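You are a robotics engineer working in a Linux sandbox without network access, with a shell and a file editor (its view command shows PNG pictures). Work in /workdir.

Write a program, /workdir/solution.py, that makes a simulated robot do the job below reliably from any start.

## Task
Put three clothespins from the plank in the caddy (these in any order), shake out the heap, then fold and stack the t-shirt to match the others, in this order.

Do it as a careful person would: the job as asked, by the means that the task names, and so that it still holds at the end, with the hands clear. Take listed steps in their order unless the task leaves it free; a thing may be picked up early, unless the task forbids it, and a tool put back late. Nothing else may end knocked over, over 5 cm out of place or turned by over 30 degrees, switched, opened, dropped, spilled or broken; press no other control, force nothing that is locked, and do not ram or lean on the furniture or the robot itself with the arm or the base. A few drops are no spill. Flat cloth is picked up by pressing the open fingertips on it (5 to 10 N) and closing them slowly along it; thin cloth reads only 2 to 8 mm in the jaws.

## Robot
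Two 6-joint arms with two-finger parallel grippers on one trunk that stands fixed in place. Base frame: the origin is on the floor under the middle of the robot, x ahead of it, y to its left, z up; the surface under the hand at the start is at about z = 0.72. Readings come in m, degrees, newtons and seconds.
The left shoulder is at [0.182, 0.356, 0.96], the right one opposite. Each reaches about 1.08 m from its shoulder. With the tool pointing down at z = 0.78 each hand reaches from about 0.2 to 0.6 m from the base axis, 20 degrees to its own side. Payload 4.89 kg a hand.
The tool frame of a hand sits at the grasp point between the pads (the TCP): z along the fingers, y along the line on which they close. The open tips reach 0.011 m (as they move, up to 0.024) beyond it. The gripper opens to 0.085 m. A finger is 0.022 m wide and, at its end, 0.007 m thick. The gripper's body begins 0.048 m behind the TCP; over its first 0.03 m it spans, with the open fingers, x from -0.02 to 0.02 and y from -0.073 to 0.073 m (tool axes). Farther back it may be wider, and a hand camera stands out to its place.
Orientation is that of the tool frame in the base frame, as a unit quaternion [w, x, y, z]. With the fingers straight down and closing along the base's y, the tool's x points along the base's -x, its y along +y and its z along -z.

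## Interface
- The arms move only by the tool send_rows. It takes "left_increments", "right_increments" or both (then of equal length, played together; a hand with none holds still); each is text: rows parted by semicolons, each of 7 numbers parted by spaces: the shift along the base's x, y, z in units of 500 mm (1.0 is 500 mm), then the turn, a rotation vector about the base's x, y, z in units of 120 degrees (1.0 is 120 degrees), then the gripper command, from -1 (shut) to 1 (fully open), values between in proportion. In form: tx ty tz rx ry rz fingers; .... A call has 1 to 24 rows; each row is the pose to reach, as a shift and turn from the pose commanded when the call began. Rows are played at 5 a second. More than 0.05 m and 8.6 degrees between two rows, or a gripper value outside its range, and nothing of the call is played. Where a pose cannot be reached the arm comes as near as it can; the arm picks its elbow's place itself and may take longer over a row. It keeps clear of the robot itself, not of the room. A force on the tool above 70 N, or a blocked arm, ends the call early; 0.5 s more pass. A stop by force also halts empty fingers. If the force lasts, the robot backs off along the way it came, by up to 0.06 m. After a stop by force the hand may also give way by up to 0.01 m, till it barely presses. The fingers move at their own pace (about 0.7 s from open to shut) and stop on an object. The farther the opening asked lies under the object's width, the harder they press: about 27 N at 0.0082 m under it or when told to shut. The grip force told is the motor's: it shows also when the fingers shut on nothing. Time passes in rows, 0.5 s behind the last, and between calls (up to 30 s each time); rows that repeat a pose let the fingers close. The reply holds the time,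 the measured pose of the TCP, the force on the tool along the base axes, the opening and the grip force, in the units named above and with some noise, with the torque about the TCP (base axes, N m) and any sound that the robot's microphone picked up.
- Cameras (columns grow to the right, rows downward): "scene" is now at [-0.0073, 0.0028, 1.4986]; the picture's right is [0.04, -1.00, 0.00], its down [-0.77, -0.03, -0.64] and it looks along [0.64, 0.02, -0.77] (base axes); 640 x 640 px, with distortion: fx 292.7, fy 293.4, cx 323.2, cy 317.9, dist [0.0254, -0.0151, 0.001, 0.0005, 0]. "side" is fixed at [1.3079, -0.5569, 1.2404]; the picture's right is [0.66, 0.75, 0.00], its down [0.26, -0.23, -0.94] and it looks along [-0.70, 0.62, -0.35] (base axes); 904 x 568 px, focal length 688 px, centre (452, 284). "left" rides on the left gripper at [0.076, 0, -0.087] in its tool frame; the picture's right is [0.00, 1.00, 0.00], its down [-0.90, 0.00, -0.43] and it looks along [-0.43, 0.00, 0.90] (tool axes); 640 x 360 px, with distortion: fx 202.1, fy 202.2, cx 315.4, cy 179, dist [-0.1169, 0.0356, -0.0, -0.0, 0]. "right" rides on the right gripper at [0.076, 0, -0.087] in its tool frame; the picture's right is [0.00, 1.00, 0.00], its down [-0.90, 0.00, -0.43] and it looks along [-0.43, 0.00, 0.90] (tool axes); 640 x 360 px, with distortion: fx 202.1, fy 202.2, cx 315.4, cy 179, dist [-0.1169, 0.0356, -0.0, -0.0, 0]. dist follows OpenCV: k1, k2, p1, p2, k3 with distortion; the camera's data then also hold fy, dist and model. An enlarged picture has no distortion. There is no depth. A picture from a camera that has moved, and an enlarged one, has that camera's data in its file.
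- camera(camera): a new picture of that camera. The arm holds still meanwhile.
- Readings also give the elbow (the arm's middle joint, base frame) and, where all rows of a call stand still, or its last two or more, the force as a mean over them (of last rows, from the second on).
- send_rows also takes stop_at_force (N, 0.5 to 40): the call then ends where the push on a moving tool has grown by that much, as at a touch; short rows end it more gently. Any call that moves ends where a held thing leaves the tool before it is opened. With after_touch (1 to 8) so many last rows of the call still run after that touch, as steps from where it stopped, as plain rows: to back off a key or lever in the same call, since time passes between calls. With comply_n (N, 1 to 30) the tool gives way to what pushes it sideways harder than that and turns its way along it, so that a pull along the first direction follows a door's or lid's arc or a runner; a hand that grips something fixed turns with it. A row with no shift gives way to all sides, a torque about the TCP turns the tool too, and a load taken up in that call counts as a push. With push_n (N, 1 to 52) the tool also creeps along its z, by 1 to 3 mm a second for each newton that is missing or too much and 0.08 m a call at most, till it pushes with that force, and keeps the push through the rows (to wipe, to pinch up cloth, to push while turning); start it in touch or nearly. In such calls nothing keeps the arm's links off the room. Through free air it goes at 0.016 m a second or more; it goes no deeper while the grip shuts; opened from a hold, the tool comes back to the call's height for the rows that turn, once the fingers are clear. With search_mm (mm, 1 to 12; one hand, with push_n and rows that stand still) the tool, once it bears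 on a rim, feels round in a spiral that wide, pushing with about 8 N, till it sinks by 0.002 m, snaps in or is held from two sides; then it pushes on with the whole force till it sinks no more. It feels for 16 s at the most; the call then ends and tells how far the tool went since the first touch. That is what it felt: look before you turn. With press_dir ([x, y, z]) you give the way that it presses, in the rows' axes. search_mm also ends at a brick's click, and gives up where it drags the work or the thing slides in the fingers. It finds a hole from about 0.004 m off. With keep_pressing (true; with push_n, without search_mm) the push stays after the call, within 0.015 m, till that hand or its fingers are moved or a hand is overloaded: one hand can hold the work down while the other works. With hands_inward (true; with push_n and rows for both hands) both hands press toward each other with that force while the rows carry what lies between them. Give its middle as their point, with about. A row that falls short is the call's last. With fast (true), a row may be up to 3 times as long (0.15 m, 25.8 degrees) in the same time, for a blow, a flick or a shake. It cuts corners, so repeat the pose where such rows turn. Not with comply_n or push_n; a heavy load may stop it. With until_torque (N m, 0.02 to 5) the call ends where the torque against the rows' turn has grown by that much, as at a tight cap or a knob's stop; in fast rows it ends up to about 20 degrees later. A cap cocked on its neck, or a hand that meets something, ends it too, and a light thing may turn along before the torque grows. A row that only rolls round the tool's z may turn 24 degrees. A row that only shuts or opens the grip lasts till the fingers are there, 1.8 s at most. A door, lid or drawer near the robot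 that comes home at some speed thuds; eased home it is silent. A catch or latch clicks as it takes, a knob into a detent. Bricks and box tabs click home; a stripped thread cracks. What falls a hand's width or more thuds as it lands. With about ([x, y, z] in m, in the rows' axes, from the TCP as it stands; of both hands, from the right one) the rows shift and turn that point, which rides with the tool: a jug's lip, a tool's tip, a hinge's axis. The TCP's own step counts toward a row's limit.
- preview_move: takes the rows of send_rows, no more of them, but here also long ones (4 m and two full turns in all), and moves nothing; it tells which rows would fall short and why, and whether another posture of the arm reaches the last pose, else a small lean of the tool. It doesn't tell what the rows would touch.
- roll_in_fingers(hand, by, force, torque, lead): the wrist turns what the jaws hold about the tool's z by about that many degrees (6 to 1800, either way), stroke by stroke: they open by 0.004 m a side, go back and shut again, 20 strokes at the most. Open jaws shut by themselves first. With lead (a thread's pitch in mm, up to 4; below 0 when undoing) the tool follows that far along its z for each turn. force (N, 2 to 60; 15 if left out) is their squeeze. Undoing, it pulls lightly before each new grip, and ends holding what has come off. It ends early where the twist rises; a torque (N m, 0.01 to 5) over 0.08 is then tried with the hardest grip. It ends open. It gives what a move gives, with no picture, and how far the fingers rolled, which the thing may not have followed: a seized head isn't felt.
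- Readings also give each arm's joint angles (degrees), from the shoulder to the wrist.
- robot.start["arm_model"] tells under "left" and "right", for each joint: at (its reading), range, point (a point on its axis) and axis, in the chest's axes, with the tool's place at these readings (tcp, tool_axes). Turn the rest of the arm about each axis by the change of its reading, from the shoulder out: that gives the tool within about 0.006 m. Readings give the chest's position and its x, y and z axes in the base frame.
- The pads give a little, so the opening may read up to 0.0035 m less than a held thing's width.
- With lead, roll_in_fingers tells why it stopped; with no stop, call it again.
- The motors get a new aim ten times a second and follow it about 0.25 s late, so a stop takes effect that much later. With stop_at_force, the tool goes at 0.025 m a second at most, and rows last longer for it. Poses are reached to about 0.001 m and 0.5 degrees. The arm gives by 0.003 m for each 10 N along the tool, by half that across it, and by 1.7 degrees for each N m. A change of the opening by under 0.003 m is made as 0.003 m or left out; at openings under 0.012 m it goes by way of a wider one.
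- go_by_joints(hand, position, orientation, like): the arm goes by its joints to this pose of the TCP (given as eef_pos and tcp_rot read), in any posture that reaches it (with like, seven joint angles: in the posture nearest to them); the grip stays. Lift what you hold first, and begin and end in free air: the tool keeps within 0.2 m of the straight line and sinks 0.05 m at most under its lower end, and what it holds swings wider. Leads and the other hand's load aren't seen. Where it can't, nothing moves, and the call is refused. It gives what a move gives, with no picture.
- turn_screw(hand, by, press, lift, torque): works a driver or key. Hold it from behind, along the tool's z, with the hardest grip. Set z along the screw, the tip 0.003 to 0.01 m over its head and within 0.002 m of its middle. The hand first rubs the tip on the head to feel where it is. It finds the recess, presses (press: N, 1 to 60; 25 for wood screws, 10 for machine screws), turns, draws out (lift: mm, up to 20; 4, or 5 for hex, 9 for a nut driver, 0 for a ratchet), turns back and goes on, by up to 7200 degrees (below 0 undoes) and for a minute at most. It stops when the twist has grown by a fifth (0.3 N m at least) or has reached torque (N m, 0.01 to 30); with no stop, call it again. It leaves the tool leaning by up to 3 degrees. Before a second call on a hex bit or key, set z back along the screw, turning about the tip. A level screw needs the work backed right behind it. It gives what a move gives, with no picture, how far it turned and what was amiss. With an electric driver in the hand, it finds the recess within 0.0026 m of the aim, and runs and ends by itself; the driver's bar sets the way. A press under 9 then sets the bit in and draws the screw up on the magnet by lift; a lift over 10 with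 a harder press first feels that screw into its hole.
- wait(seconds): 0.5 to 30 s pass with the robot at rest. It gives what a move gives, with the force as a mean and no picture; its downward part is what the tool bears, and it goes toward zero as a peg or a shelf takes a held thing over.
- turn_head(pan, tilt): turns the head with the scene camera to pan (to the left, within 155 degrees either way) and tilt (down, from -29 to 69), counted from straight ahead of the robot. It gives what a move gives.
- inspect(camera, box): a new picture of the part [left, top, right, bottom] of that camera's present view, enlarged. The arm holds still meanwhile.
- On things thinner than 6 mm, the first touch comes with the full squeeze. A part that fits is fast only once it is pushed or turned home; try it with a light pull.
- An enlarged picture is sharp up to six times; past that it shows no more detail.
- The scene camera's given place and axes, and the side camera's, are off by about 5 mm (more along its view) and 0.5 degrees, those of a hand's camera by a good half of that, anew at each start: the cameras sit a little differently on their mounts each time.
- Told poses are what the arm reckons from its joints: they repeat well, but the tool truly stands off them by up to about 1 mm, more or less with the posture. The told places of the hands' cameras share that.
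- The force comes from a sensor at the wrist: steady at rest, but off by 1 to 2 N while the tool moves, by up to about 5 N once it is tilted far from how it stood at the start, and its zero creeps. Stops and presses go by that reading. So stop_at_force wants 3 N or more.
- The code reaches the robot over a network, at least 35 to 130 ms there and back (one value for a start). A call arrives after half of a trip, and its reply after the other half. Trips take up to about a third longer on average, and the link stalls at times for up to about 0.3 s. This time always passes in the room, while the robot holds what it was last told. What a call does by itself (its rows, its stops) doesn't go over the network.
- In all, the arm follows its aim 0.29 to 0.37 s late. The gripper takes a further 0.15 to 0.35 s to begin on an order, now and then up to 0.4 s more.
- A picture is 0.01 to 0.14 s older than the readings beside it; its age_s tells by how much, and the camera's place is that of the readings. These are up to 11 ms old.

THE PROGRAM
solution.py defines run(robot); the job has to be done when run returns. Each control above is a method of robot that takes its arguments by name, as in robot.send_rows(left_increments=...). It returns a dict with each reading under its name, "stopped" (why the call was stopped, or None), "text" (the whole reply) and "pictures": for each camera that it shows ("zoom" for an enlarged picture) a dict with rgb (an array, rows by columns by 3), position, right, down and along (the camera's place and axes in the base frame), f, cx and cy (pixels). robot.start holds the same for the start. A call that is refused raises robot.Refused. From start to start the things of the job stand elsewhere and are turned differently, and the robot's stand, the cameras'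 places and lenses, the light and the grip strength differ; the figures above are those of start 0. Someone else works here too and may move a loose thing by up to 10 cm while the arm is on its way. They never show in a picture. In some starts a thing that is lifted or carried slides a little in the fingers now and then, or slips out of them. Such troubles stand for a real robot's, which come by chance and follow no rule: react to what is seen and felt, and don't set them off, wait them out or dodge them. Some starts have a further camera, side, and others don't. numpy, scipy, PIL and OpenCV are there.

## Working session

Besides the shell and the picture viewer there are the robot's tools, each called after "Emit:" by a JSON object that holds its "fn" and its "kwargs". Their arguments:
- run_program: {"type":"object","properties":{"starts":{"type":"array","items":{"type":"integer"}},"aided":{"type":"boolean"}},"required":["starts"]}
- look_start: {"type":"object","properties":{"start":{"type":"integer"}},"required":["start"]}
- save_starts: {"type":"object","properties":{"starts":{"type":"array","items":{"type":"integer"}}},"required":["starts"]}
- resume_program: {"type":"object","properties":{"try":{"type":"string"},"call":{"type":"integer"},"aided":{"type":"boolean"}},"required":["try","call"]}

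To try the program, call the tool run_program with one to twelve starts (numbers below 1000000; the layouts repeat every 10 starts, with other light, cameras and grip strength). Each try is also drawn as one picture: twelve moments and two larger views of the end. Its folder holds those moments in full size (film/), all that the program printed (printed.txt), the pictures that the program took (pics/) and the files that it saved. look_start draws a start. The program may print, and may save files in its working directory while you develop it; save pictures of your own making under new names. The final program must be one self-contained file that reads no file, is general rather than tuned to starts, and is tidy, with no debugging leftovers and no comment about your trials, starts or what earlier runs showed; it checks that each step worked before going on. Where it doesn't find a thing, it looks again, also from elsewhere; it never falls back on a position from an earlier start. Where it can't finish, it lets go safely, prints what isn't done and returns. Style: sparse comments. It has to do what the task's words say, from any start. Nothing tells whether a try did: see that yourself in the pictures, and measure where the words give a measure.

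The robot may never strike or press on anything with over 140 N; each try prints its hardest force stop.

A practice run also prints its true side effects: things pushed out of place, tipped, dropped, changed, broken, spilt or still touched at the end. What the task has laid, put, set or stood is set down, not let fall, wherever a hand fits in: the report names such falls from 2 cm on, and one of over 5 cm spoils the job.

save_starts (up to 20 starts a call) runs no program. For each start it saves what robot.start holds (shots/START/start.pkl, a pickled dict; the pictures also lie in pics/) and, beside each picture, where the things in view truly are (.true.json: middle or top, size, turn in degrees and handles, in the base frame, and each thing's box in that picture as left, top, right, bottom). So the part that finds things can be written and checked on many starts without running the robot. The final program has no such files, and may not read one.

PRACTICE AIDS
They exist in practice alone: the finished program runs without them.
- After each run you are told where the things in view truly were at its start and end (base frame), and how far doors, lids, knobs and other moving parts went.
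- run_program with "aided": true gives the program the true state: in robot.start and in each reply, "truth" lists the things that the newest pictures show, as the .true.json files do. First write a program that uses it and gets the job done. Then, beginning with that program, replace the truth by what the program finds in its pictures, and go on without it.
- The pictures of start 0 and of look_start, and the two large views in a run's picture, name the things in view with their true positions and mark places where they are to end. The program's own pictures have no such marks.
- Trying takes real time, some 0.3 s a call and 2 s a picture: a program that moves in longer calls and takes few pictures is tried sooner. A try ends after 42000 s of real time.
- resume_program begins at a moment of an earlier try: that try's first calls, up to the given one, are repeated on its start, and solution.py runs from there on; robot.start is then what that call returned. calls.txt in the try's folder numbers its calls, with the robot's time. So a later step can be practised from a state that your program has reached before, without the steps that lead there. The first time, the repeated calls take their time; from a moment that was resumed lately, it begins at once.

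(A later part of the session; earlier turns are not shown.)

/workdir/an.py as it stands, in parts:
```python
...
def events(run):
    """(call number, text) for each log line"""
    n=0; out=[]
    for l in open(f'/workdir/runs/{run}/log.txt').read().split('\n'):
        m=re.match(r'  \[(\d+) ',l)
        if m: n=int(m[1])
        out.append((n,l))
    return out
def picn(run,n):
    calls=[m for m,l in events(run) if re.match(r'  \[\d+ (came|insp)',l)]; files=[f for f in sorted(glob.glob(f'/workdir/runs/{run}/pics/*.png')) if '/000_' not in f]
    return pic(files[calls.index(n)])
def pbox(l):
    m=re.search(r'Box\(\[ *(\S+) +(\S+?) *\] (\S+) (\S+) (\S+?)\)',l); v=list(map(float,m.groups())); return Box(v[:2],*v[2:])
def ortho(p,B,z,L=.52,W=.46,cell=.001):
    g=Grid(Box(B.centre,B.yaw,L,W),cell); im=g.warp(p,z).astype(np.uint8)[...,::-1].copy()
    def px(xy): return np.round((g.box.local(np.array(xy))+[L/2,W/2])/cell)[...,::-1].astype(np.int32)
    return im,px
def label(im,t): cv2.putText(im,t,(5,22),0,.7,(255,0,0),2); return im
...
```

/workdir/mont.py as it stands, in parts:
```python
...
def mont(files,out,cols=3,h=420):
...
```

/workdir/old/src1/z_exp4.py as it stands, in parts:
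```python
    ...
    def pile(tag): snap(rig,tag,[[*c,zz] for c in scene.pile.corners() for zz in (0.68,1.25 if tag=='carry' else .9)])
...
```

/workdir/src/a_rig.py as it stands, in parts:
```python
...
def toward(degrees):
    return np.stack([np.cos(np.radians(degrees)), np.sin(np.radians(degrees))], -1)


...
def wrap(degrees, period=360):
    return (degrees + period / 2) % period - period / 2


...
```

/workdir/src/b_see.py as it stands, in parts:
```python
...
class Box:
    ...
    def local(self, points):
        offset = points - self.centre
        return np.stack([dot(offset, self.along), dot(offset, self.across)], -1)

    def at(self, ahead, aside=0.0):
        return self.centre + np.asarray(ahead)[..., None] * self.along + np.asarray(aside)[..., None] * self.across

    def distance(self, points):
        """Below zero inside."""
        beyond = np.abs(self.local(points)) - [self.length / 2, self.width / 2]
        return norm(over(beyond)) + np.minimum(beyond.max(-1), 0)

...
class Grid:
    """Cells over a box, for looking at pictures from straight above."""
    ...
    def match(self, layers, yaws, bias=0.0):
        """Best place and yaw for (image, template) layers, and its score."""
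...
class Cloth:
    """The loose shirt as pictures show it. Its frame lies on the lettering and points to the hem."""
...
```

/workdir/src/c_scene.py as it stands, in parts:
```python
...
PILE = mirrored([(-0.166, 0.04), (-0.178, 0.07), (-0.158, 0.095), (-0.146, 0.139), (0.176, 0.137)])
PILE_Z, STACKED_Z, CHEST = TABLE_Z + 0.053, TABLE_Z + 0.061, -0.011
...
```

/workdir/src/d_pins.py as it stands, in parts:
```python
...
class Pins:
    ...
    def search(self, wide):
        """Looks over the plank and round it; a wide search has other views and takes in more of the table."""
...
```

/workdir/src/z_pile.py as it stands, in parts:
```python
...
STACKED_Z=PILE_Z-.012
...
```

```bash
cd /workdir && cat > /tmp/seq.py <<'EOF'
exec(open('/workdir/an.py').read())
for k in sys.argv[2:]:
    run='%s_start%s'%(sys.argv[1],k); print('=====',k); t=0; line=''
    for n,l in events(run):
        m=re.match(r'  \[\d+ \w+ w\d+ t(\d+)',l)
        if m: t=int(m[1])
        if l.startswith('> advance'): print(line); line='%4d c%d'%(t,n)
        m=re.match(r'> (hang_up|open_diagonal|spread|fold_across|half_frame|draw_out|put_down|stack|push_home|take_off|lies_neatly|straighten)',l)
        if m: line+=' '+m[1]
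        if l.startswith('< pose'): line+=' fit%s'%l.rstrip(') ').split()[-1]
        if l.startswith('< overview'): line+=' A%s %s'%(re.search(r'area (\S+)',l)[1],'up' if 'chest Box' in l else '--')
        if l.startswith('< pinch_tip'): line+='+' if 'True' in l else '-'
        if l.startswith('< tauten'): line+=' T%.2f'%pbox(l).length
        if re.match(r'< (spread|fold_across|stack|lies_neatly|open_diag)',l): line+='='+l.split()[-1][0]
        if l.startswith('< half_frame'): line+='=ok'
        if l.startswith('! ') and l[2:9]=='advance': line+=' !'+l[10:70]
    print(line,'end',t)
EOF
python3 /tmp/seq.py 023 100 101 102 103 104 105 106 107 108 109
```

```text
===== 100

 100 c62 A0.062 -- fit0.437 hang_up++ open_diagonal T0.68+=T T0.54
 168 c102 A0.277 up fit0.843 fold_across=T
 192 c115 A0.178 up fit0.901 half_frame=ok draw_out
 297 c158 A0.177 up fit0.903 half_frame=ok stack=T push_home lies_neatly=F take_off put_down
 479 c243 A0.050 -- fit0.000 hang_up++ open_diagonal T0.75+=F T0.52
 547 c283 A0.307 -- fit0.919 spread=T
 582 c297 A0.268 up fit0.739 spread=T
 609 c310 A0.310 up fit0.908 fold_across=T
 638 c323 A0.172 up fit0.906 half_frame spread=T
 673 c337 A0.162 up fit0.800 half_frame spread=T
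 698 c350 A0.166 up fit0.803 half_frame=ok draw_out
 785 c385 A0.158 up fit0.764 half_frame spread=T end 812
===== 101

 151 c92 A0.063 -- fit0.503 hang_up++ open_diagonal T0.59+=F T0.56
 220 c129 A0.296 up fit0.842 fold_across=T
 251 c143 A0.180 up fit0.781 half_frame=ok draw_out
 326 c172 A0.180 up fit0.781 half_frame=ok stack=T push_home lies_neatly=F take_off put_down
 455 c233 A0.051 -- fit0.000 hang_up+-+ open_diagonal T0.52+=T T0.49
 532 c273 A0.300 up fit0.887 fold_across=T
 556 c286 A0.197 up fit0.835 half_frame spread=T
 583 c299 A0.271 up fit0.840 fold_across=T
 615 c312 A0.183 up fit0.899 half_frame=ok draw_out
 654 c329 A0.183 up fit0.900 half_frame=ok stack=T push_home lies_neatly=F take_off put_down
 767 c385 A0.056 -- fit0.000 hang_up++ open_diagonal T0.66+=F T0.38 end 838
===== 102

 105 c62 A0.054 -- fit0.526 hang_up++ open_diagonal T0.68+=F T0.55
 180 c101 A0.310 -- fit0.917 spread=T
 210 c114 A0.240 -- fit0.735 spread=T
 240 c128 A0.234 -- fit0.730 spread=T
 274 c141 A0.211 -- fit0.658 hang_up++ open_diagonal T0.71+=F T0.55
 348 c178 A0.272 -- fit0.835 spread=T
 382 c192 A0.264 -- fit0.826 spread=T
 414 c205 A0.283 up fit0.813 fold_across=T
 448 c218 A0.176 up fit0.908 half_frame=ok draw_out
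 482 c235 A0.175 up fit0.911 half_frame=ok stack=T push_home lies_neatly=F take_off put_down end 581
===== 103

 126 c78 A0.062 -- fit0.491 hang_up++ open_diagonal T0.71 !stopped in row 14 (left hand): the held thing left the tool; put_down
 188 c107 A0.054 -- fit0.000 hang_up++ open_diagonal T0.67+=F T0.51
 260 c145 A0.302 up fit0.896 fold_across=T
 288 c159 A0.182 up fit0.899 half_frame=ok draw_out
 365 c188 A0.181 up fit0.903 half_frame=ok stack=T push_home lies_neatly=F take_off put_down
 480 c243 A0.051 up fit0.279 hang_up++ open_diagonal T0.58+=F T0.52
 548 c278 A0.290 up fit0.867 fold_across=T
 575 c292 A0.181 up fit0.918 half_frame=ok draw_out
 649 c321 A0.180 up fit0.920 half_frame=ok stack=T push_home lies_neatly=T straighten end 792
===== 104

 109 c62 A0.056 -- fit0.525 hang_up++ open_diagonal T0.59+=F T0.56
 175 c99 A0.306 up fit0.878 fold_across=T
 204 c113 A0.182 up fit0.882 half_frame=ok draw_out
 265 c141 A0.181 up fit0.881 half_frame=ok stack=T push_home lies_neatly=F take_off put_down
 418 c214 A0.049 up fit0.267 hang_up++ open_diagonal T0.70+=F T0.39
 485 c251 A0.244 -- fit0.768 spread=T
 511 c264 A0.227 up fit0.701 spread=T
 537 c277 A0.241 up fit0.735 spread=T
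 563 c290 A0.258 up fit0.765 fold_across=T
 586 c303 A0.192 up fit0.737 half_frame spread=T
 613 c316 A0.249 up fit0.777 fold_across=F spread=T
 639 c329 A0.262 up fit0.817 fold_across=T end 668
===== 105

 100 c62 A0.065 -- fit0.517 hang_up++ open_diagonal T0.58+=F T0.52
 166 c98 A0.315 up fit0.859 fold_across=T
 200 c112 A0.181 up fit0.882 half_frame=ok draw_out
 273 c141 A0.181 up fit0.884 half_frame=ok stack=T push_home lies_neatly=F take_off put_down
 412 c209 A0.054 up fit0.290 hang_up+ !the cloth is out of reach put_down
 444 c224 A0.053 -- fit0.000 hang_up++ open_diagonal T0.71+=F T0.47
 517 c263 A0.240 up fit0.728 half_frame spread=F hang_up++ open_diagonal T0.68+=F T0.50
 587 c299 A0.257 -- fit0.786 spread=T
 614 c312 A0.288 up fit0.746 spread=T
 639 c325 A0.304 up fit0.889 fold_across=T end 667
===== 106

 178 c118 A0.063 -- fit0.507 hang_up++ open_diagonal T0.72+=F T0.52
 249 c156 A0.300 up fit0.914 fold_across=F spread=T
 286 c171 A0.281 up fit0.846 fold_across=T
 318 c184 A0.180 up fit0.917 half_frame=ok draw_out
 400 c213 A0.180 up fit0.912 half_frame=ok stack=T push_home lies_neatly=T straighten end 553
===== 107

 105 c62 A0.063 -- fit0.512 hang_up++ open_diagonal T0.62+=T T0.49
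 175 c98 A0.252 up fit0.769 fold_across=T
 206 c112 A0.175 up fit0.872 half_frame=ok draw_out
 275 c141 A0.175 up fit0.873 half_frame=ok stack=T push_home lies_neatly=F take_off put_down
 413 c208 A0.056 -- fit0.000 hang_up++ open_diagonal T0.54+=F T0.52
 480 c244 A0.263 -- fit0.822 spread=T
 518 c258 A0.236 -- fit0.724 spread=T
 548 c271 A0.230 -- fit0.718 spread=T
 575 c284 A0.235 -- fit0.723 spread=T
 605 c297 A0.281 up fit0.781 fold_across=T
 633 c310 A0.171 up fit0.831 half_frame=ok draw_out
 668 c327 A0.171 up fit0.832 half_frame=ok stack=T push_home lies_neatly=T straighten end 807
===== 108

 114 c70 A0.059 -- fit0.496 hang_up++ open_diagonal T0.66+=T T0.53
 184 c108 A0.282 up fit0.861 fold_across=T
 212 c121 A0.180 up fit0.900 half_frame=ok draw_out
 305 c161 A0.180 up fit0.900 half_frame=ok stack=T push_home lies_neatly=F take_off put_down
 480 c246 A0.052 -- fit0.000 hang_up+ !stopped in row 6 (right hand): the held thing left the tool; put_down
 500 c256 A0.045 up fit0.242 hang_up++ open_diagonal T0.57+=F T0.36
 568 c292 A0.245 up fit0.682 spread=T
 600 c305 A0.286 up fit0.738 spread=T
 625 c318 A0.277 up fit0.826 fold_across=T
 648 c331 A0.166 up fit0.816 half_frame spread=T
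 676 c344 A0.169 up fit0.689 half_frame spread=F hang_up++ open_diagonal T0.69+=T T0.52 end 747
===== 109

 105 c62 A0.051 -- fit0.539 hang_up++ open_diagonal T0.64+=T T0.53
 172 c100 A0.301 up fit0.903 fold_across=T
 199 c113 A0.187 up fit0.918 half_frame=ok draw_out
 250 c136 A0.188 up fit0.921 half_frame=ok stack=T push_home lies_neatly=F take_off put_down
 357 c192 A0.049 -- fit0.000 hang_up++ open_diagonal T0.77+=F T0.45
 429 c232 A0.286 up fit0.778 fold_across=T
 453 c245 A0.160 up fit0.805 half_frame=ok draw_out
 499 c267 A0.157 up fit0.801 half_frame=ok stack=T push_home lies_neatly=F take_off put_down
 602 c322 A0.054 -- fit0.000 hang_up+ !the shirt is not in sight put_down
 635 c337 A0.055 -- fit0.000 hang_up++ open_diagonal T0.71+=F T0.40 end 702
```

```bash
cd /workdir && cat > /tmp/n1.py <<'EOF'
exec(open('/workdir/an.py').read())
ims=[]
for k in sys.argv[2:]:
    run='%s_start%s'%(sys.argv[1],k); ev=events(run); r=0
    for n,l in ev:
        if ' came ' in l: last=n
        if l.startswith('< see_pile'): pile=pbox(l)
        if l.startswith('< lies_neatly'):
            p=picn(run,last); c=Cloth(Grid(pile,.003,.15),[p],STACKED_Z); r+=1
            im,px=ortho(p,pile,STACKED_Z,.5,.42); cv2.polylines(im,[px(pile.at(*PILE.T))],True,(0,255,0),1)
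            L=pile.local(c.points); ch=c.chest
            print(k,r,l.split()[-1],'out %.3f'%pile.distance(c.points).max(),'ahead',L[:,0].min().round(3),L[:,0].max().round(3),'aside',L[:,1].min().round(3),L[:,1].max().round(3),'chest',None if not ch else (pile.local(ch.centre)-[CHEST,0],round(wrap(ch.yaw-pile.yaw,180),1)))
            ims.append(label(im,'%s.%d %s'%(k,r,l.split()[-1][0])))
mont(ims,'v/m.jpg',5,450)
EOF
python3 /tmp/n1.py 023 100 101 102 103 104 105 106 107 108 109
```

```text
100 1 False out 0.030 ahead -0.18 0.207 aside -0.142 0.161 chest (array([0.008, 0.013]), np.float64(3.5))
101 1 False out 0.123 ahead -0.24 0.192 aside -0.139 0.248 chest None
101 2 False out 0.112 ahead -0.213 0.201 aside -0.139 0.248 chest (array([0.01 , 0.021]), np.float64(3.2))
102 1 False out 0.079 ahead -0.177 0.201 aside -0.142 0.218 chest (array([0.01 , 0.014]), np.float64(2.2))
103 1 False out 0.100 ahead -0.186 0.204 aside -0.139 0.239 chest (array([-0.003,  0.018]), np.float64(3.0))
103 2 True out 0.009 ahead -0.171 0.186 aside -0.142 0.143 chest (array([-0.001, -0.009]), np.float64(-0.9))
104 1 False out 0.042 ahead -0.177 0.219 aside -0.136 0.17 chest (array([0.012, 0.022]), np.float64(4.2))
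105 1 False out 0.048 ahead -0.177 0.225 aside -0.142 0.161 chest (array([0.016, 0.024]), np.float64(6.3))
106 1 True out 0.012 ahead -0.174 0.174 aside -0.151 0.14 chest (array([-0.003, -0.016]), np.float64(-1.2))
107 1 False out 0.124 ahead -0.189 0.192 aside -0.139 0.263 chest (array([-0.003,  0.029]), np.float64(3.2))
107 2 True out 0.025 ahead -0.171 0.174 aside -0.142 0.164 chest (array([-0.005,  0.017]), np.float64(-3.5))
108 1 False out 0.048 ahead -0.177 0.225 aside -0.139 0.164 chest (array([0.012, 0.02 ]), np.float64(5.1))
109 1 False out 0.127 ahead -0.177 0.189 aside -0.139 0.266 chest (array([-0.005,  0.036]), np.float64(-2.1))
109 2 False out 0.124 ahead -0.174 0.177 aside -0.142 0.263 chest (array([0.003, 0.033]), np.float64(-1.5))
```

View /workdir/v/m.jpg

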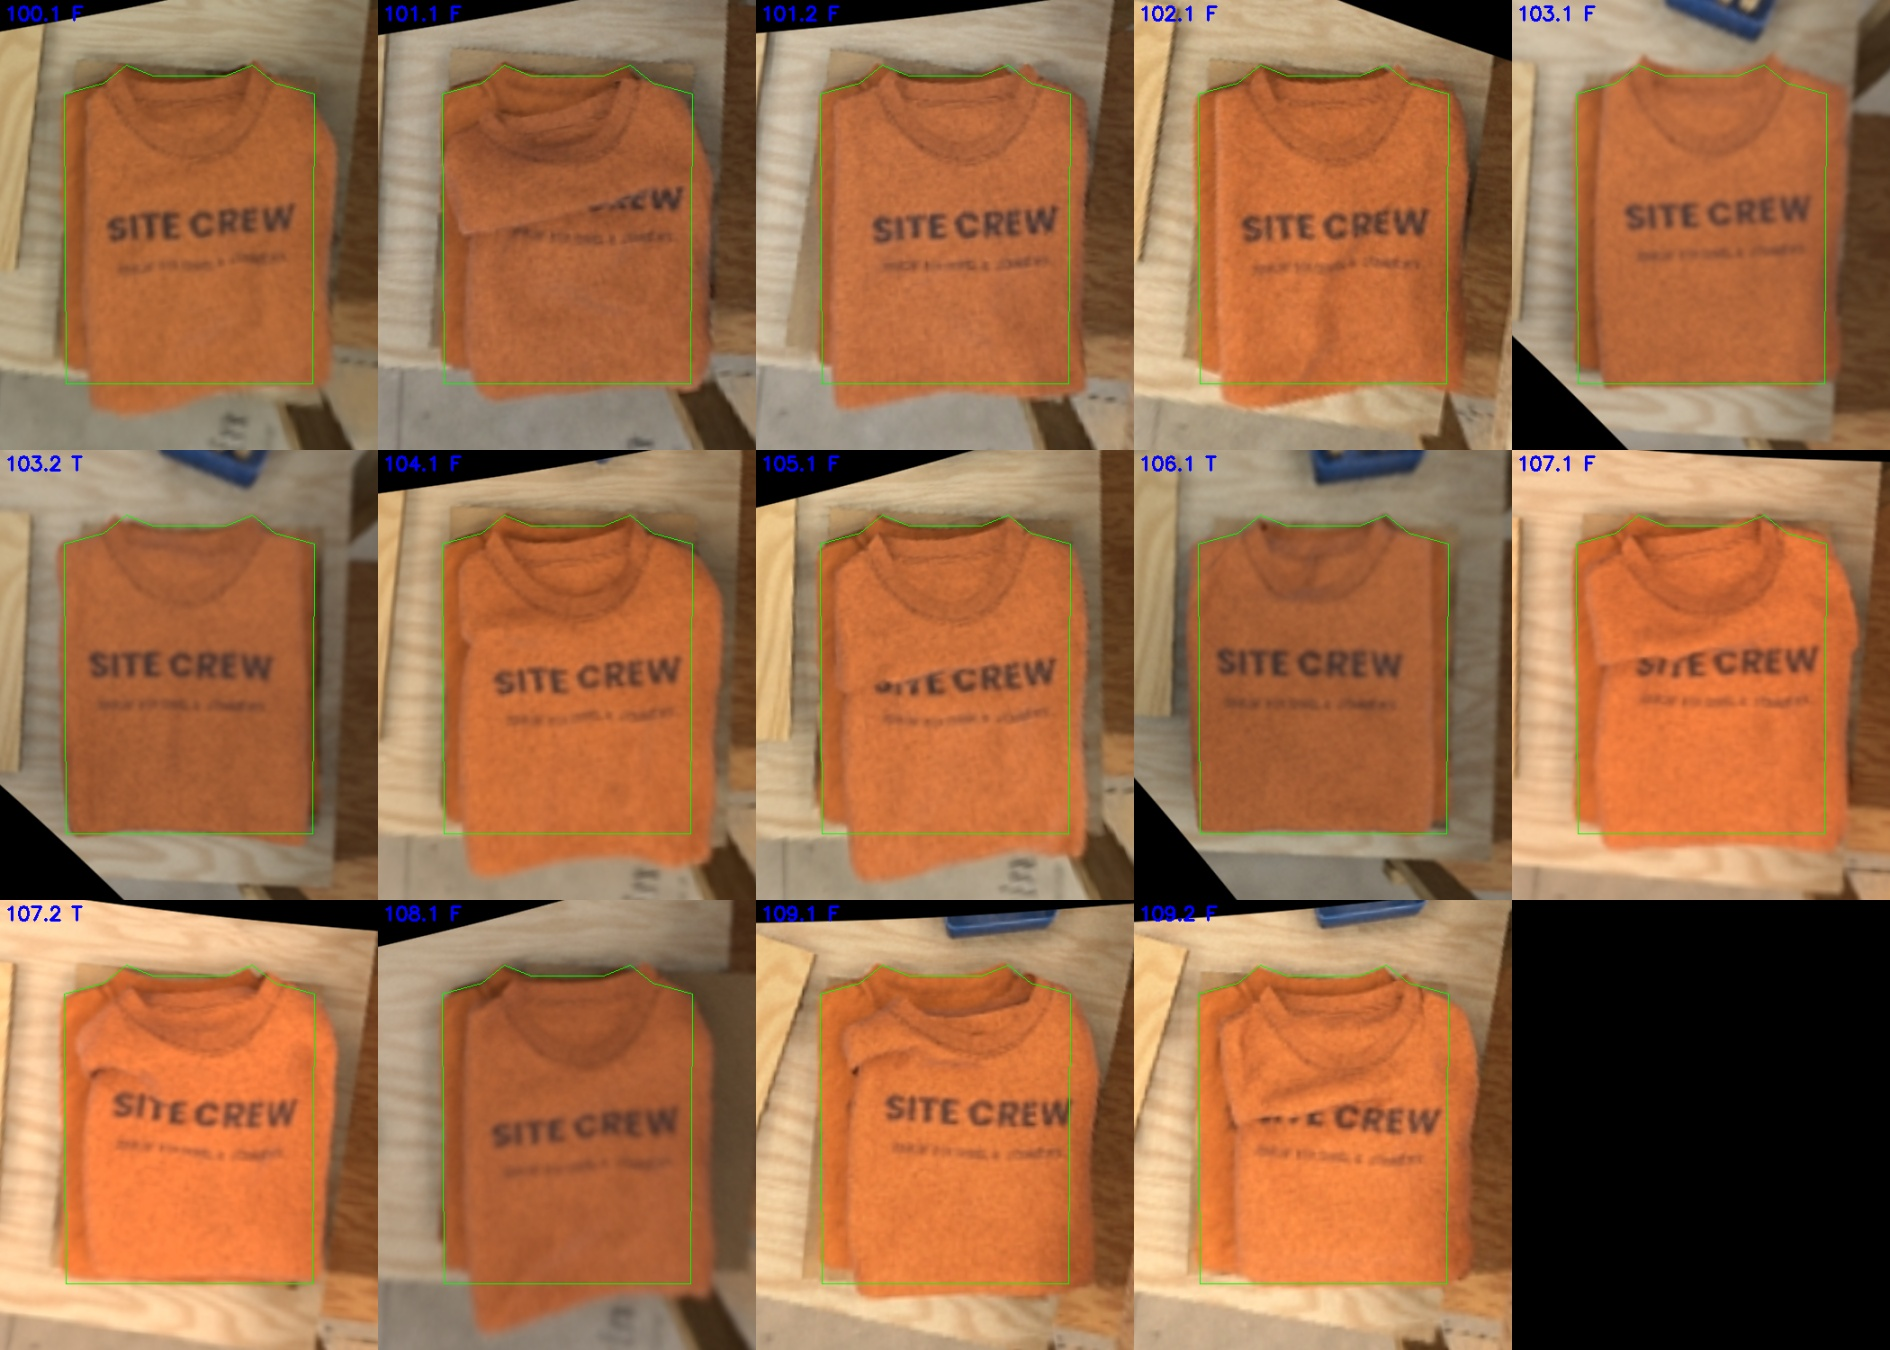

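```bash
cd /workdir && cat > /tmp/n2.py <<'EOF'
exec(open('/workdir/an.py').read())
rows=[]; N=6
for a in sys.argv[2:]:
    k,want=(a+'.1').split('.')[:2]
    run='%s_start%s'%(sys.argv[1],k); ev=events(run); r=0; on=False; ims=[]
    for n,l in ev:
        if ' came ' in l: last=n
        if l.startswith('> push_home'): r+=1; on=r==int(want)
        if l.startswith('> lies'): on=False
        if not on: continue
        if l.startswith('< see_pile'):
            pile=pbox(l); im,px=ortho(picn(run,last),pile,STACKED_Z,.48,.44); cv2.polylines(im,[px(pile.at(*PILE.T))],True,(0,255,0),1); ims.append(label(im,'%s %d'%(a,len(ims))))
        if l.startswith('> stroke'):
            c=list(map(float,re.findall(r'-?\d+\.\d*',l))); p=pile.at(*c[:2]); cv2.arrowedLine(ims[-1],tuple(map(int,px(p))),tuple(map(int,px(p+c[5]*toward(pile.yaw+c[2]+c[3])))),(255,0,0),2)
    rows+=(ims+[ims[0]*0]*N)[:N]
mont(rows,'v/m.jpg',N,330)
EOF
python3 /tmp/n2.py 023 100 101 104 107 109
```

```text
(no output)
```

View /workdir/v/m.jpg

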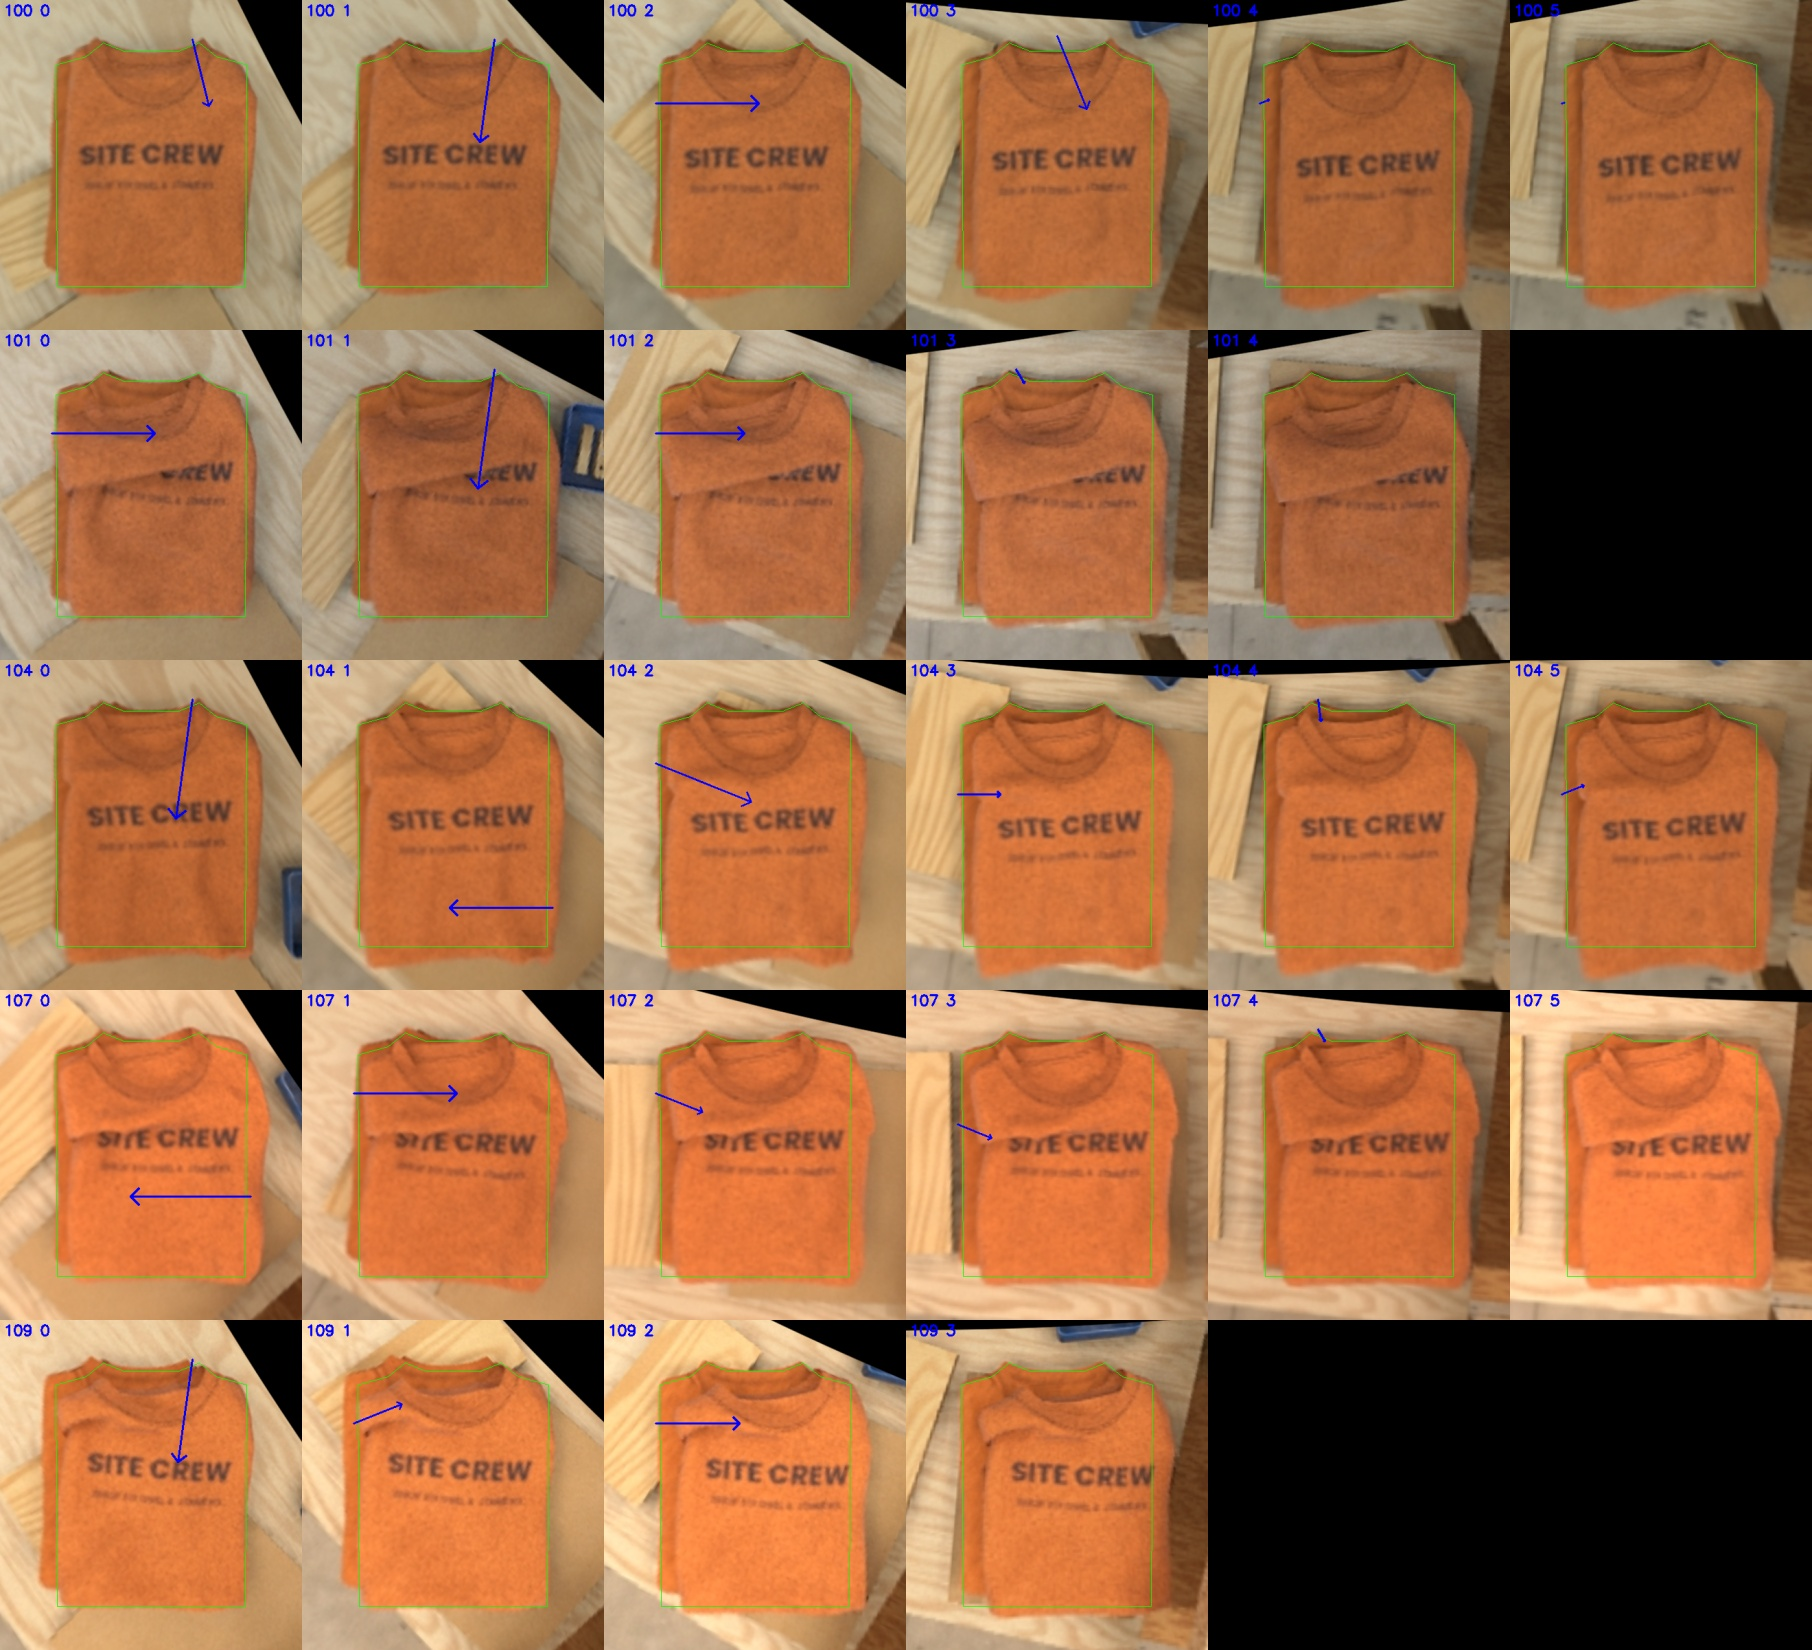

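```bash
cd /workdir && cat /tmp/a4.py; cat /tmp/a3.py; ls runs/023_start107/*.jpg | head -60 | xargs -n1 basename | tr '\n' ' '; for k in 100 101 102 103 104 105 106 107 108 109; do echo $k; grep -A40 "^> stack" runs/023_start$k/log.txt | grep "^stops\|^lay\|^> stack\|g0.00[0-9]*/[1-9]" | head -5 | cut -c1-330 | grep -v "send" ; done
```

```text
exec(open('/workdir/an.py').read())
ims=[]
for k in sys.argv[2:]:
    run='%s_start%s'%(sys.argv[1],k); ev=events(run)
    I=[j for j,(n,l) in enumerate(ev) if l.startswith('< stack True')]
    if not I: print(k,'no stack'); continue
    for i in I:
        nb,B=[(n,pbox(l)) for n,l in ev[:i] if l.startswith('< see_pile')][-1]
        na=[n for n,l in ev[i:] if ' came ' in l][0]
        for tag,n,z in ((k+'b',nb,PILE_Z),(k,na,STACKED_Z)):
            c=Cloth(Grid(B,.003,.15),[picn(run,n)],z); q=B.local(c.points)
            print(tag,'chest',c.chest and (B.local(c.chest.centre),round(wrap(c.chest.yaw-B.yaw,180),1)),'ext',q.min(0),q.max(0),'out %.3f'%B.distance(c.points).max())
        im,px=ortho(picn(run,na),B,STACKED_Z); cv2.polylines(im,[px(B.at(*PILE.T))],True,(0,255,0),1); ims.append(label(im,k))
mont(ims,'v/m.jpg',6,350)
exec(open('/workdir/an.py').read())
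ims=[]; tags=sys.argv[2].split(',')
for k in sys.argv[3:]:
    run='%s_start%s'%(sys.argv[1],k); T=table_of(run)
    for tag,P,l in overviews(run):
        if tag not in tags or not l.startswith('< pose'): continue
        B=pbox(l); half=tag=='fold_across'; C=Box(B.at(.02 if half else .15),B.yaw); L=.5 if half else .76
        (a,px),(b,_)=(ortho(p,C,TABLE_Z+.006,L,.84,.002) for p in P); wa,wb=(x.sum(-1,keepdims=True)>0 for x in(a,b))
        im=np.where(redness(a[...,::-1].astype(np.float32))[...,None]>=redness(b[...,::-1].astype(np.float32))[...,None]-.3,a,b); im=np.where(wa,im,b).copy()
        cv2.polylines(im,[px(B.at(*(HALF if half else SHIRT).T))],True,(0,255,0),1); ims.append(label(im,k+' '+tag[:6]+' '+l.split()[-1][:4]))
mont(ims,'v/m.jpg',4 if 'fold_across' in tags else 5,250 if 'fold_across' in tags else 300)
d01_stretch_scene.jpg d01_stretch_side.jpg d02_stretch_scene.jpg d02_stretch_side.jpg d03_open_diagonal0_scene.jpg d03_open_diagonal0_side.jpg d04_open_diagonal2_scene.jpg d04_open_diagonal2_side.jpg d05_fold_across0_scene.jpg d05_fold_across0_side.jpg d06_fold_across2_scene.jpg d06_fold_across2_side.jpg d07_stack0_scene.jpg d07_stack0_side.jpg d08_stack2_scene.jpg d08_stack2_side.jpg d09_stack3_scene.jpg d09_stack3_side.jpg d10_stack4_scene.jpg d10_stack4_side.jpg d11_stack5_scene.jpg d11_stack5_side.jpg d12_pile_scene.jpg d12_pile_side.jpg d13_pile_scene.jpg d13_pile_side.jpg d14_stretch_scene.jpg d14_stretch_side.jpg d15_stretch_scene.jpg d15_stretch_side.jpg d16_open_diagonal0_scene.jpg d16_open_diagonal0_side.jpg d17_open_diagonal2_scene.jpg d17_open_diagonal2_side.jpg d18_spread0_scene.jpg d18_spread0_side.jpg d19_spread2_scene.jpg d19_spread2_side.jpg d20_spread0_scene.jpg d20_spread0_side.jpg d21_spread2_scene.jpg d21_spread2_side.jpg d22_spread0_scene.jpg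 d22_spread0_side.jpg d23_spread2_scene.jpg d23_spread2_side.jpg d24_spread0_scene.jpg d24_spread0_side.jpg d25_spread2_scene.jpg d25_spread2_side.jpg d26_fold_across0_scene.jpg d26_fold_across0_side.jpg d27_fold_across2_scene.jpg d27_fold_across2_side.jpg d28_stack0_scene.jpg d28_stack0_side.jpg d29_stack2_scene.jpg d29_stack2_side.jpg d30_stack3_scene.jpg d30_stack3_side.jpg 100
> stack (Box([ 0.668 -0.1  ] 51.3 0.000 0.000)) 
stops [ 0.603  0.548 56.223  0.217  1.393  0.     0.085] [ 0.603  0.548 56.223  0.217  1.323 -0.     0.04 ] [ 0.803  0.414 56.223  0.217  1.099 -0.     0.04 ] [ 0.883  0.361 56.223  0.217  1.061 -0.     0.04 ] [ 0.858  0.377 56.223  0.217  1.055 -0.     0.04 ] [  0.639   0.517  56.223   0.217   0.79  -22.      0.04 ] [  0.639   
101
> stack (Box([ 0.605 -0.132] 45.8 0.000 0.000)) 
stops [ 0.596  0.489 51.772  0.217  1.393  0.     0.085] [ 0.596  0.489 51.772  0.217  1.323 -0.     0.04 ] [ 0.785  0.341 51.772  0.217  1.099 -0.     0.04 ] [ 0.861  0.281 51.772  0.217  1.061 -0.     0.04 ] [ 0.837  0.299 51.772  0.217  1.055 -0.     0.04 ] [  0.629   0.455  51.772   0.217   0.79  -22.      0.04 ] [  0.629   
102
> stack (Box([ 0.589 -0.379] 14.7 0.000 0.000)) 
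stops [ 0.695  0.318 28.425  0.217  1.393  0.     0.085] [ 0.695  0.318 28.425  0.217  1.323 -0.     0.04 ] [ 0.81   0.107 28.425  0.217  1.099 -0.     0.04 ] [ 0.856  0.021 28.425  0.217  1.061 -0.     0.04 ] [ 0.841  0.048 28.425  0.217  1.055 -0.     0.04 ] [  0.712   0.273  28.425   0.217   0.79  -22.      0.04 ] [  0.712   
103
> stack (Box([0.561 0.009] 121.8 0.000 0.000)) 
stops [  0.455  -0.514 105.867   0.217   1.393   0.      0.085] [  0.455  -0.514 105.867   0.217   1.323  -0.      0.04 ] [  0.686  -0.449 105.867   0.217   1.099  -0.      0.04 ] [  0.779  -0.422 105.867   0.217   1.061  -0.      0.04 ] [  0.75   -0.43  105.867   0.217   1.055  -0.      0.04 ] [  0.502  -0.507 105.867   0.217  
104
> stack (Box([ 0.663 -0.204] 44.1 0.000 0.000)) 
stops [ 0.61   0.481 51.239  0.217  1.393  0.     0.085] [ 0.61   0.481 51.239  0.217  1.323 -0.     0.04 ] [ 0.797  0.331 51.239  0.217  1.099 -0.     0.04 ] [ 0.873  0.27  51.239  0.217  1.061 -0.     0.04 ] [ 0.85   0.289 51.239  0.217  1.055 -0.     0.04 ] [  0.643   0.447  51.239   0.217   0.79  -22.      0.04 ] [  0.643   
105
> stack (Box([ 0.651 -0.126] 53.9 0.000 0.000)) 
stops [ 0.615  0.528 53.078  0.217  1.393  0.     0.085] [ 0.615  0.528 53.078  0.217  1.323 -0.     0.04 ] [ 0.807  0.384 53.078  0.217  1.099 -0.     0.04 ] [ 0.884  0.325 53.078  0.217  1.061 -0.     0.04 ] [ 0.86   0.343 53.078  0.217  1.055 -0.     0.04 ] [  0.649   0.495  53.078   0.217   0.79  -22.      0.04 ] [  0.649   
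106
> stack (Box([ 0.62  -0.083] 68.4 0.000 0.000)) 
stops [  0.689  -0.481 108.06    0.217   1.393   0.      0.085] [  0.689  -0.481 108.06    0.217   1.323   0.      0.04 ] [  0.461  -0.556 108.06    0.217   1.099   0.      0.04 ] [  0.368  -0.586 108.06    0.217   1.061   0.      0.04 ] [  0.397  -0.577 108.06    0.217   1.055   0.      0.04 ] [  0.646  -0.502 108.06    0.217  
107
> stack (Box([ 0.627 -0.16 ] 51.7 0.000 0.000)) 
stops [ 0.633  0.489 47.49   0.217  1.393  0.     0.085] [ 0.633  0.489 47.49   0.217  1.323 -0.     0.04 ] [ 0.81   0.327 47.49   0.217  1.099 -0.     0.04 ] [ 0.882  0.262 47.49   0.217  1.061 -0.     0.04 ] [ 0.86   0.282 47.49   0.217  1.055 -0.     0.04 ] [  0.664   0.453  47.49    0.217   0.79  -22.      0.04 ] [  0.664   
108
> stack (Box([ 0.667 -0.106] 51.2 0.000 0.000)) 
stops [ 0.605  0.552 53.921  0.217  1.393  0.     0.085] [ 0.605  0.552 53.921  0.217  1.323 -0.     0.04 ] [ 0.799  0.411 53.921  0.217  1.099 -0.     0.04 ] [ 0.878  0.354 53.921  0.217  1.061 -0.     0.04 ] [ 0.853  0.372 53.921  0.217  1.055 -0.     0.04 ] [  0.64    0.52   53.921   0.217   0.79  -22.      0.04 ] [  0.64    
109
> stack (Box([ 0.683 -0.179] 46.1 0.000 0.000)) 
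stops [ 0.619  0.521 49.023  0.217  1.393  0.     0.085] [ 0.619  0.521 49.023  0.217  1.323 -0.     0.04 ] [ 0.8    0.364 49.023  0.217  1.099 -0.     0.04 ] [ 0.873  0.3   49.023  0.217  1.061 -0.     0.04 ] [ 0.851  0.32  49.023  0.217  1.055 -0.     0.04 ] [  0.65    0.486  49.023   0.217   0.79  -22.      0.04 ] [  0.65    
```

```bash
cd /workdir && python3 /tmp/a4.py 016 0 1 2 3 4 5 6 7 8 9 13 16 | grep -v "^[0-9]*b "; cp v/m.jpg v/m16.jpg; python3 /tmp/a4.py 023 100 101 102 103 104 105 106 107 108 109 | grep -v "^[0-9]*b "; python3 - <<'EOF'
import cv2,numpy as np
a,b=cv2.imread('/workdir/v/m16.jpg'),cv2.imread('/workdir/v/m.jpg'); print(a.shape,b.shape)
cv2.imwrite('/workdir/v/m.jpg',np.vstack([a,b]))
EOF
```

```text
0 no stack
1 no stack
2 no stack
3 chest (array([-0.007, -0.007]), np.float64(-0.3)) ext [-0.174 -0.157] [0.216 0.14 ] out 0.039
4 chest (array([-0.013,  0.008]), np.float64(5.2)) ext [-0.186 -0.13 ] [0.204 0.158] out 0.027
5 chest (array([-0.016,  0.011]), np.float64(4.4)) ext [-0.18  -0.256] [0.285 0.161] out 0.117
6 chest (array([-0.022,  0.015]), np.float64(0.6)) ext [-0.201 -0.136] [0.174 0.167] out 0.028
7 chest (array([-0.023,  0.015]), np.float64(0.7)) ext [-0.189 -0.136] [0.195 0.155] out 0.018
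8 no stack
9 chest (array([-0.005, -0.016]), np.float64(-3.0)) ext [-0.177 -0.163] [0.21  0.149] out 0.033
13 chest (array([-0.008, -0.016]), np.float64(-0.4)) ext [-0.186 -0.16 ] [0.216 0.188] out 0.049
16 chest (array([-0.023,  0.008]), np.float64(5.3)) ext [-0.192 -0.133] [0.189 0.158] out 0.019
100 chest (array([-0.014,  0.015]), np.float64(4.8)) ext [-0.183 -0.13 ] [0.195 0.161] out 0.022
101 chest None ext [-0.171 -0.133] [0.186 0.161] out 0.022
101 chest (array([-0.002,  0.027]), np.float64(3.9)) ext [-0.174 -0.13 ] [0.201 0.164] out 0.025
102 chest (array([-0.004,  0.02 ]), np.float64(2.9)) ext [-0.174 -0.133] [0.195 0.167] out 0.028
103 chest (array([-0.009,  0.022]), np.float64(4.1)) ext [-0.183 -0.127] [0.186 0.164] out 0.025
103 chest (array([-0.007, -0.026]), np.float64(-3.5)) ext [-0.168 -0.163] [0.198 0.134] out 0.024
104 chest (array([-0.011,  0.019]), np.float64(4.0)) ext [-0.174 -0.133] [0.207 0.167] out 0.030
105 chest (array([-0.007,  0.027]), np.float64(4.3)) ext [-0.177 -0.13 ] [0.213 0.161] out 0.036
106 chest (array([-0.011, -0.03 ]), np.float64(-3.2)) ext [-0.168 -0.166] [0.183 0.137] out 0.027
107 chest (array([-0.02 ,  0.029]), np.float64(2.0)) ext [-0.177 -0.136] [0.189 0.173] out 0.034
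107 chest (array([-0.024,  0.022]), np.float64(-2.9)) ext [-0.174 -0.133] [0.171 0.164] out 0.025
108 chest (array([-0.009,  0.02 ]), np.float64(4.8)) ext [-0.18 -0.13] [0.207 0.164] out 0.030
109 chest (array([-0.017,  0.035]), np.float64(-1.2)) ext [-0.174 -0.133] [0.189 0.17 ] out 0.031
109 chest (array([-0.012,  0.036]), np.float64(-1.4)) ext [-0.171 -0.133] [0.177 0.173] out 0.034
(700, 1854, 3) (1050, 1854, 3)
```

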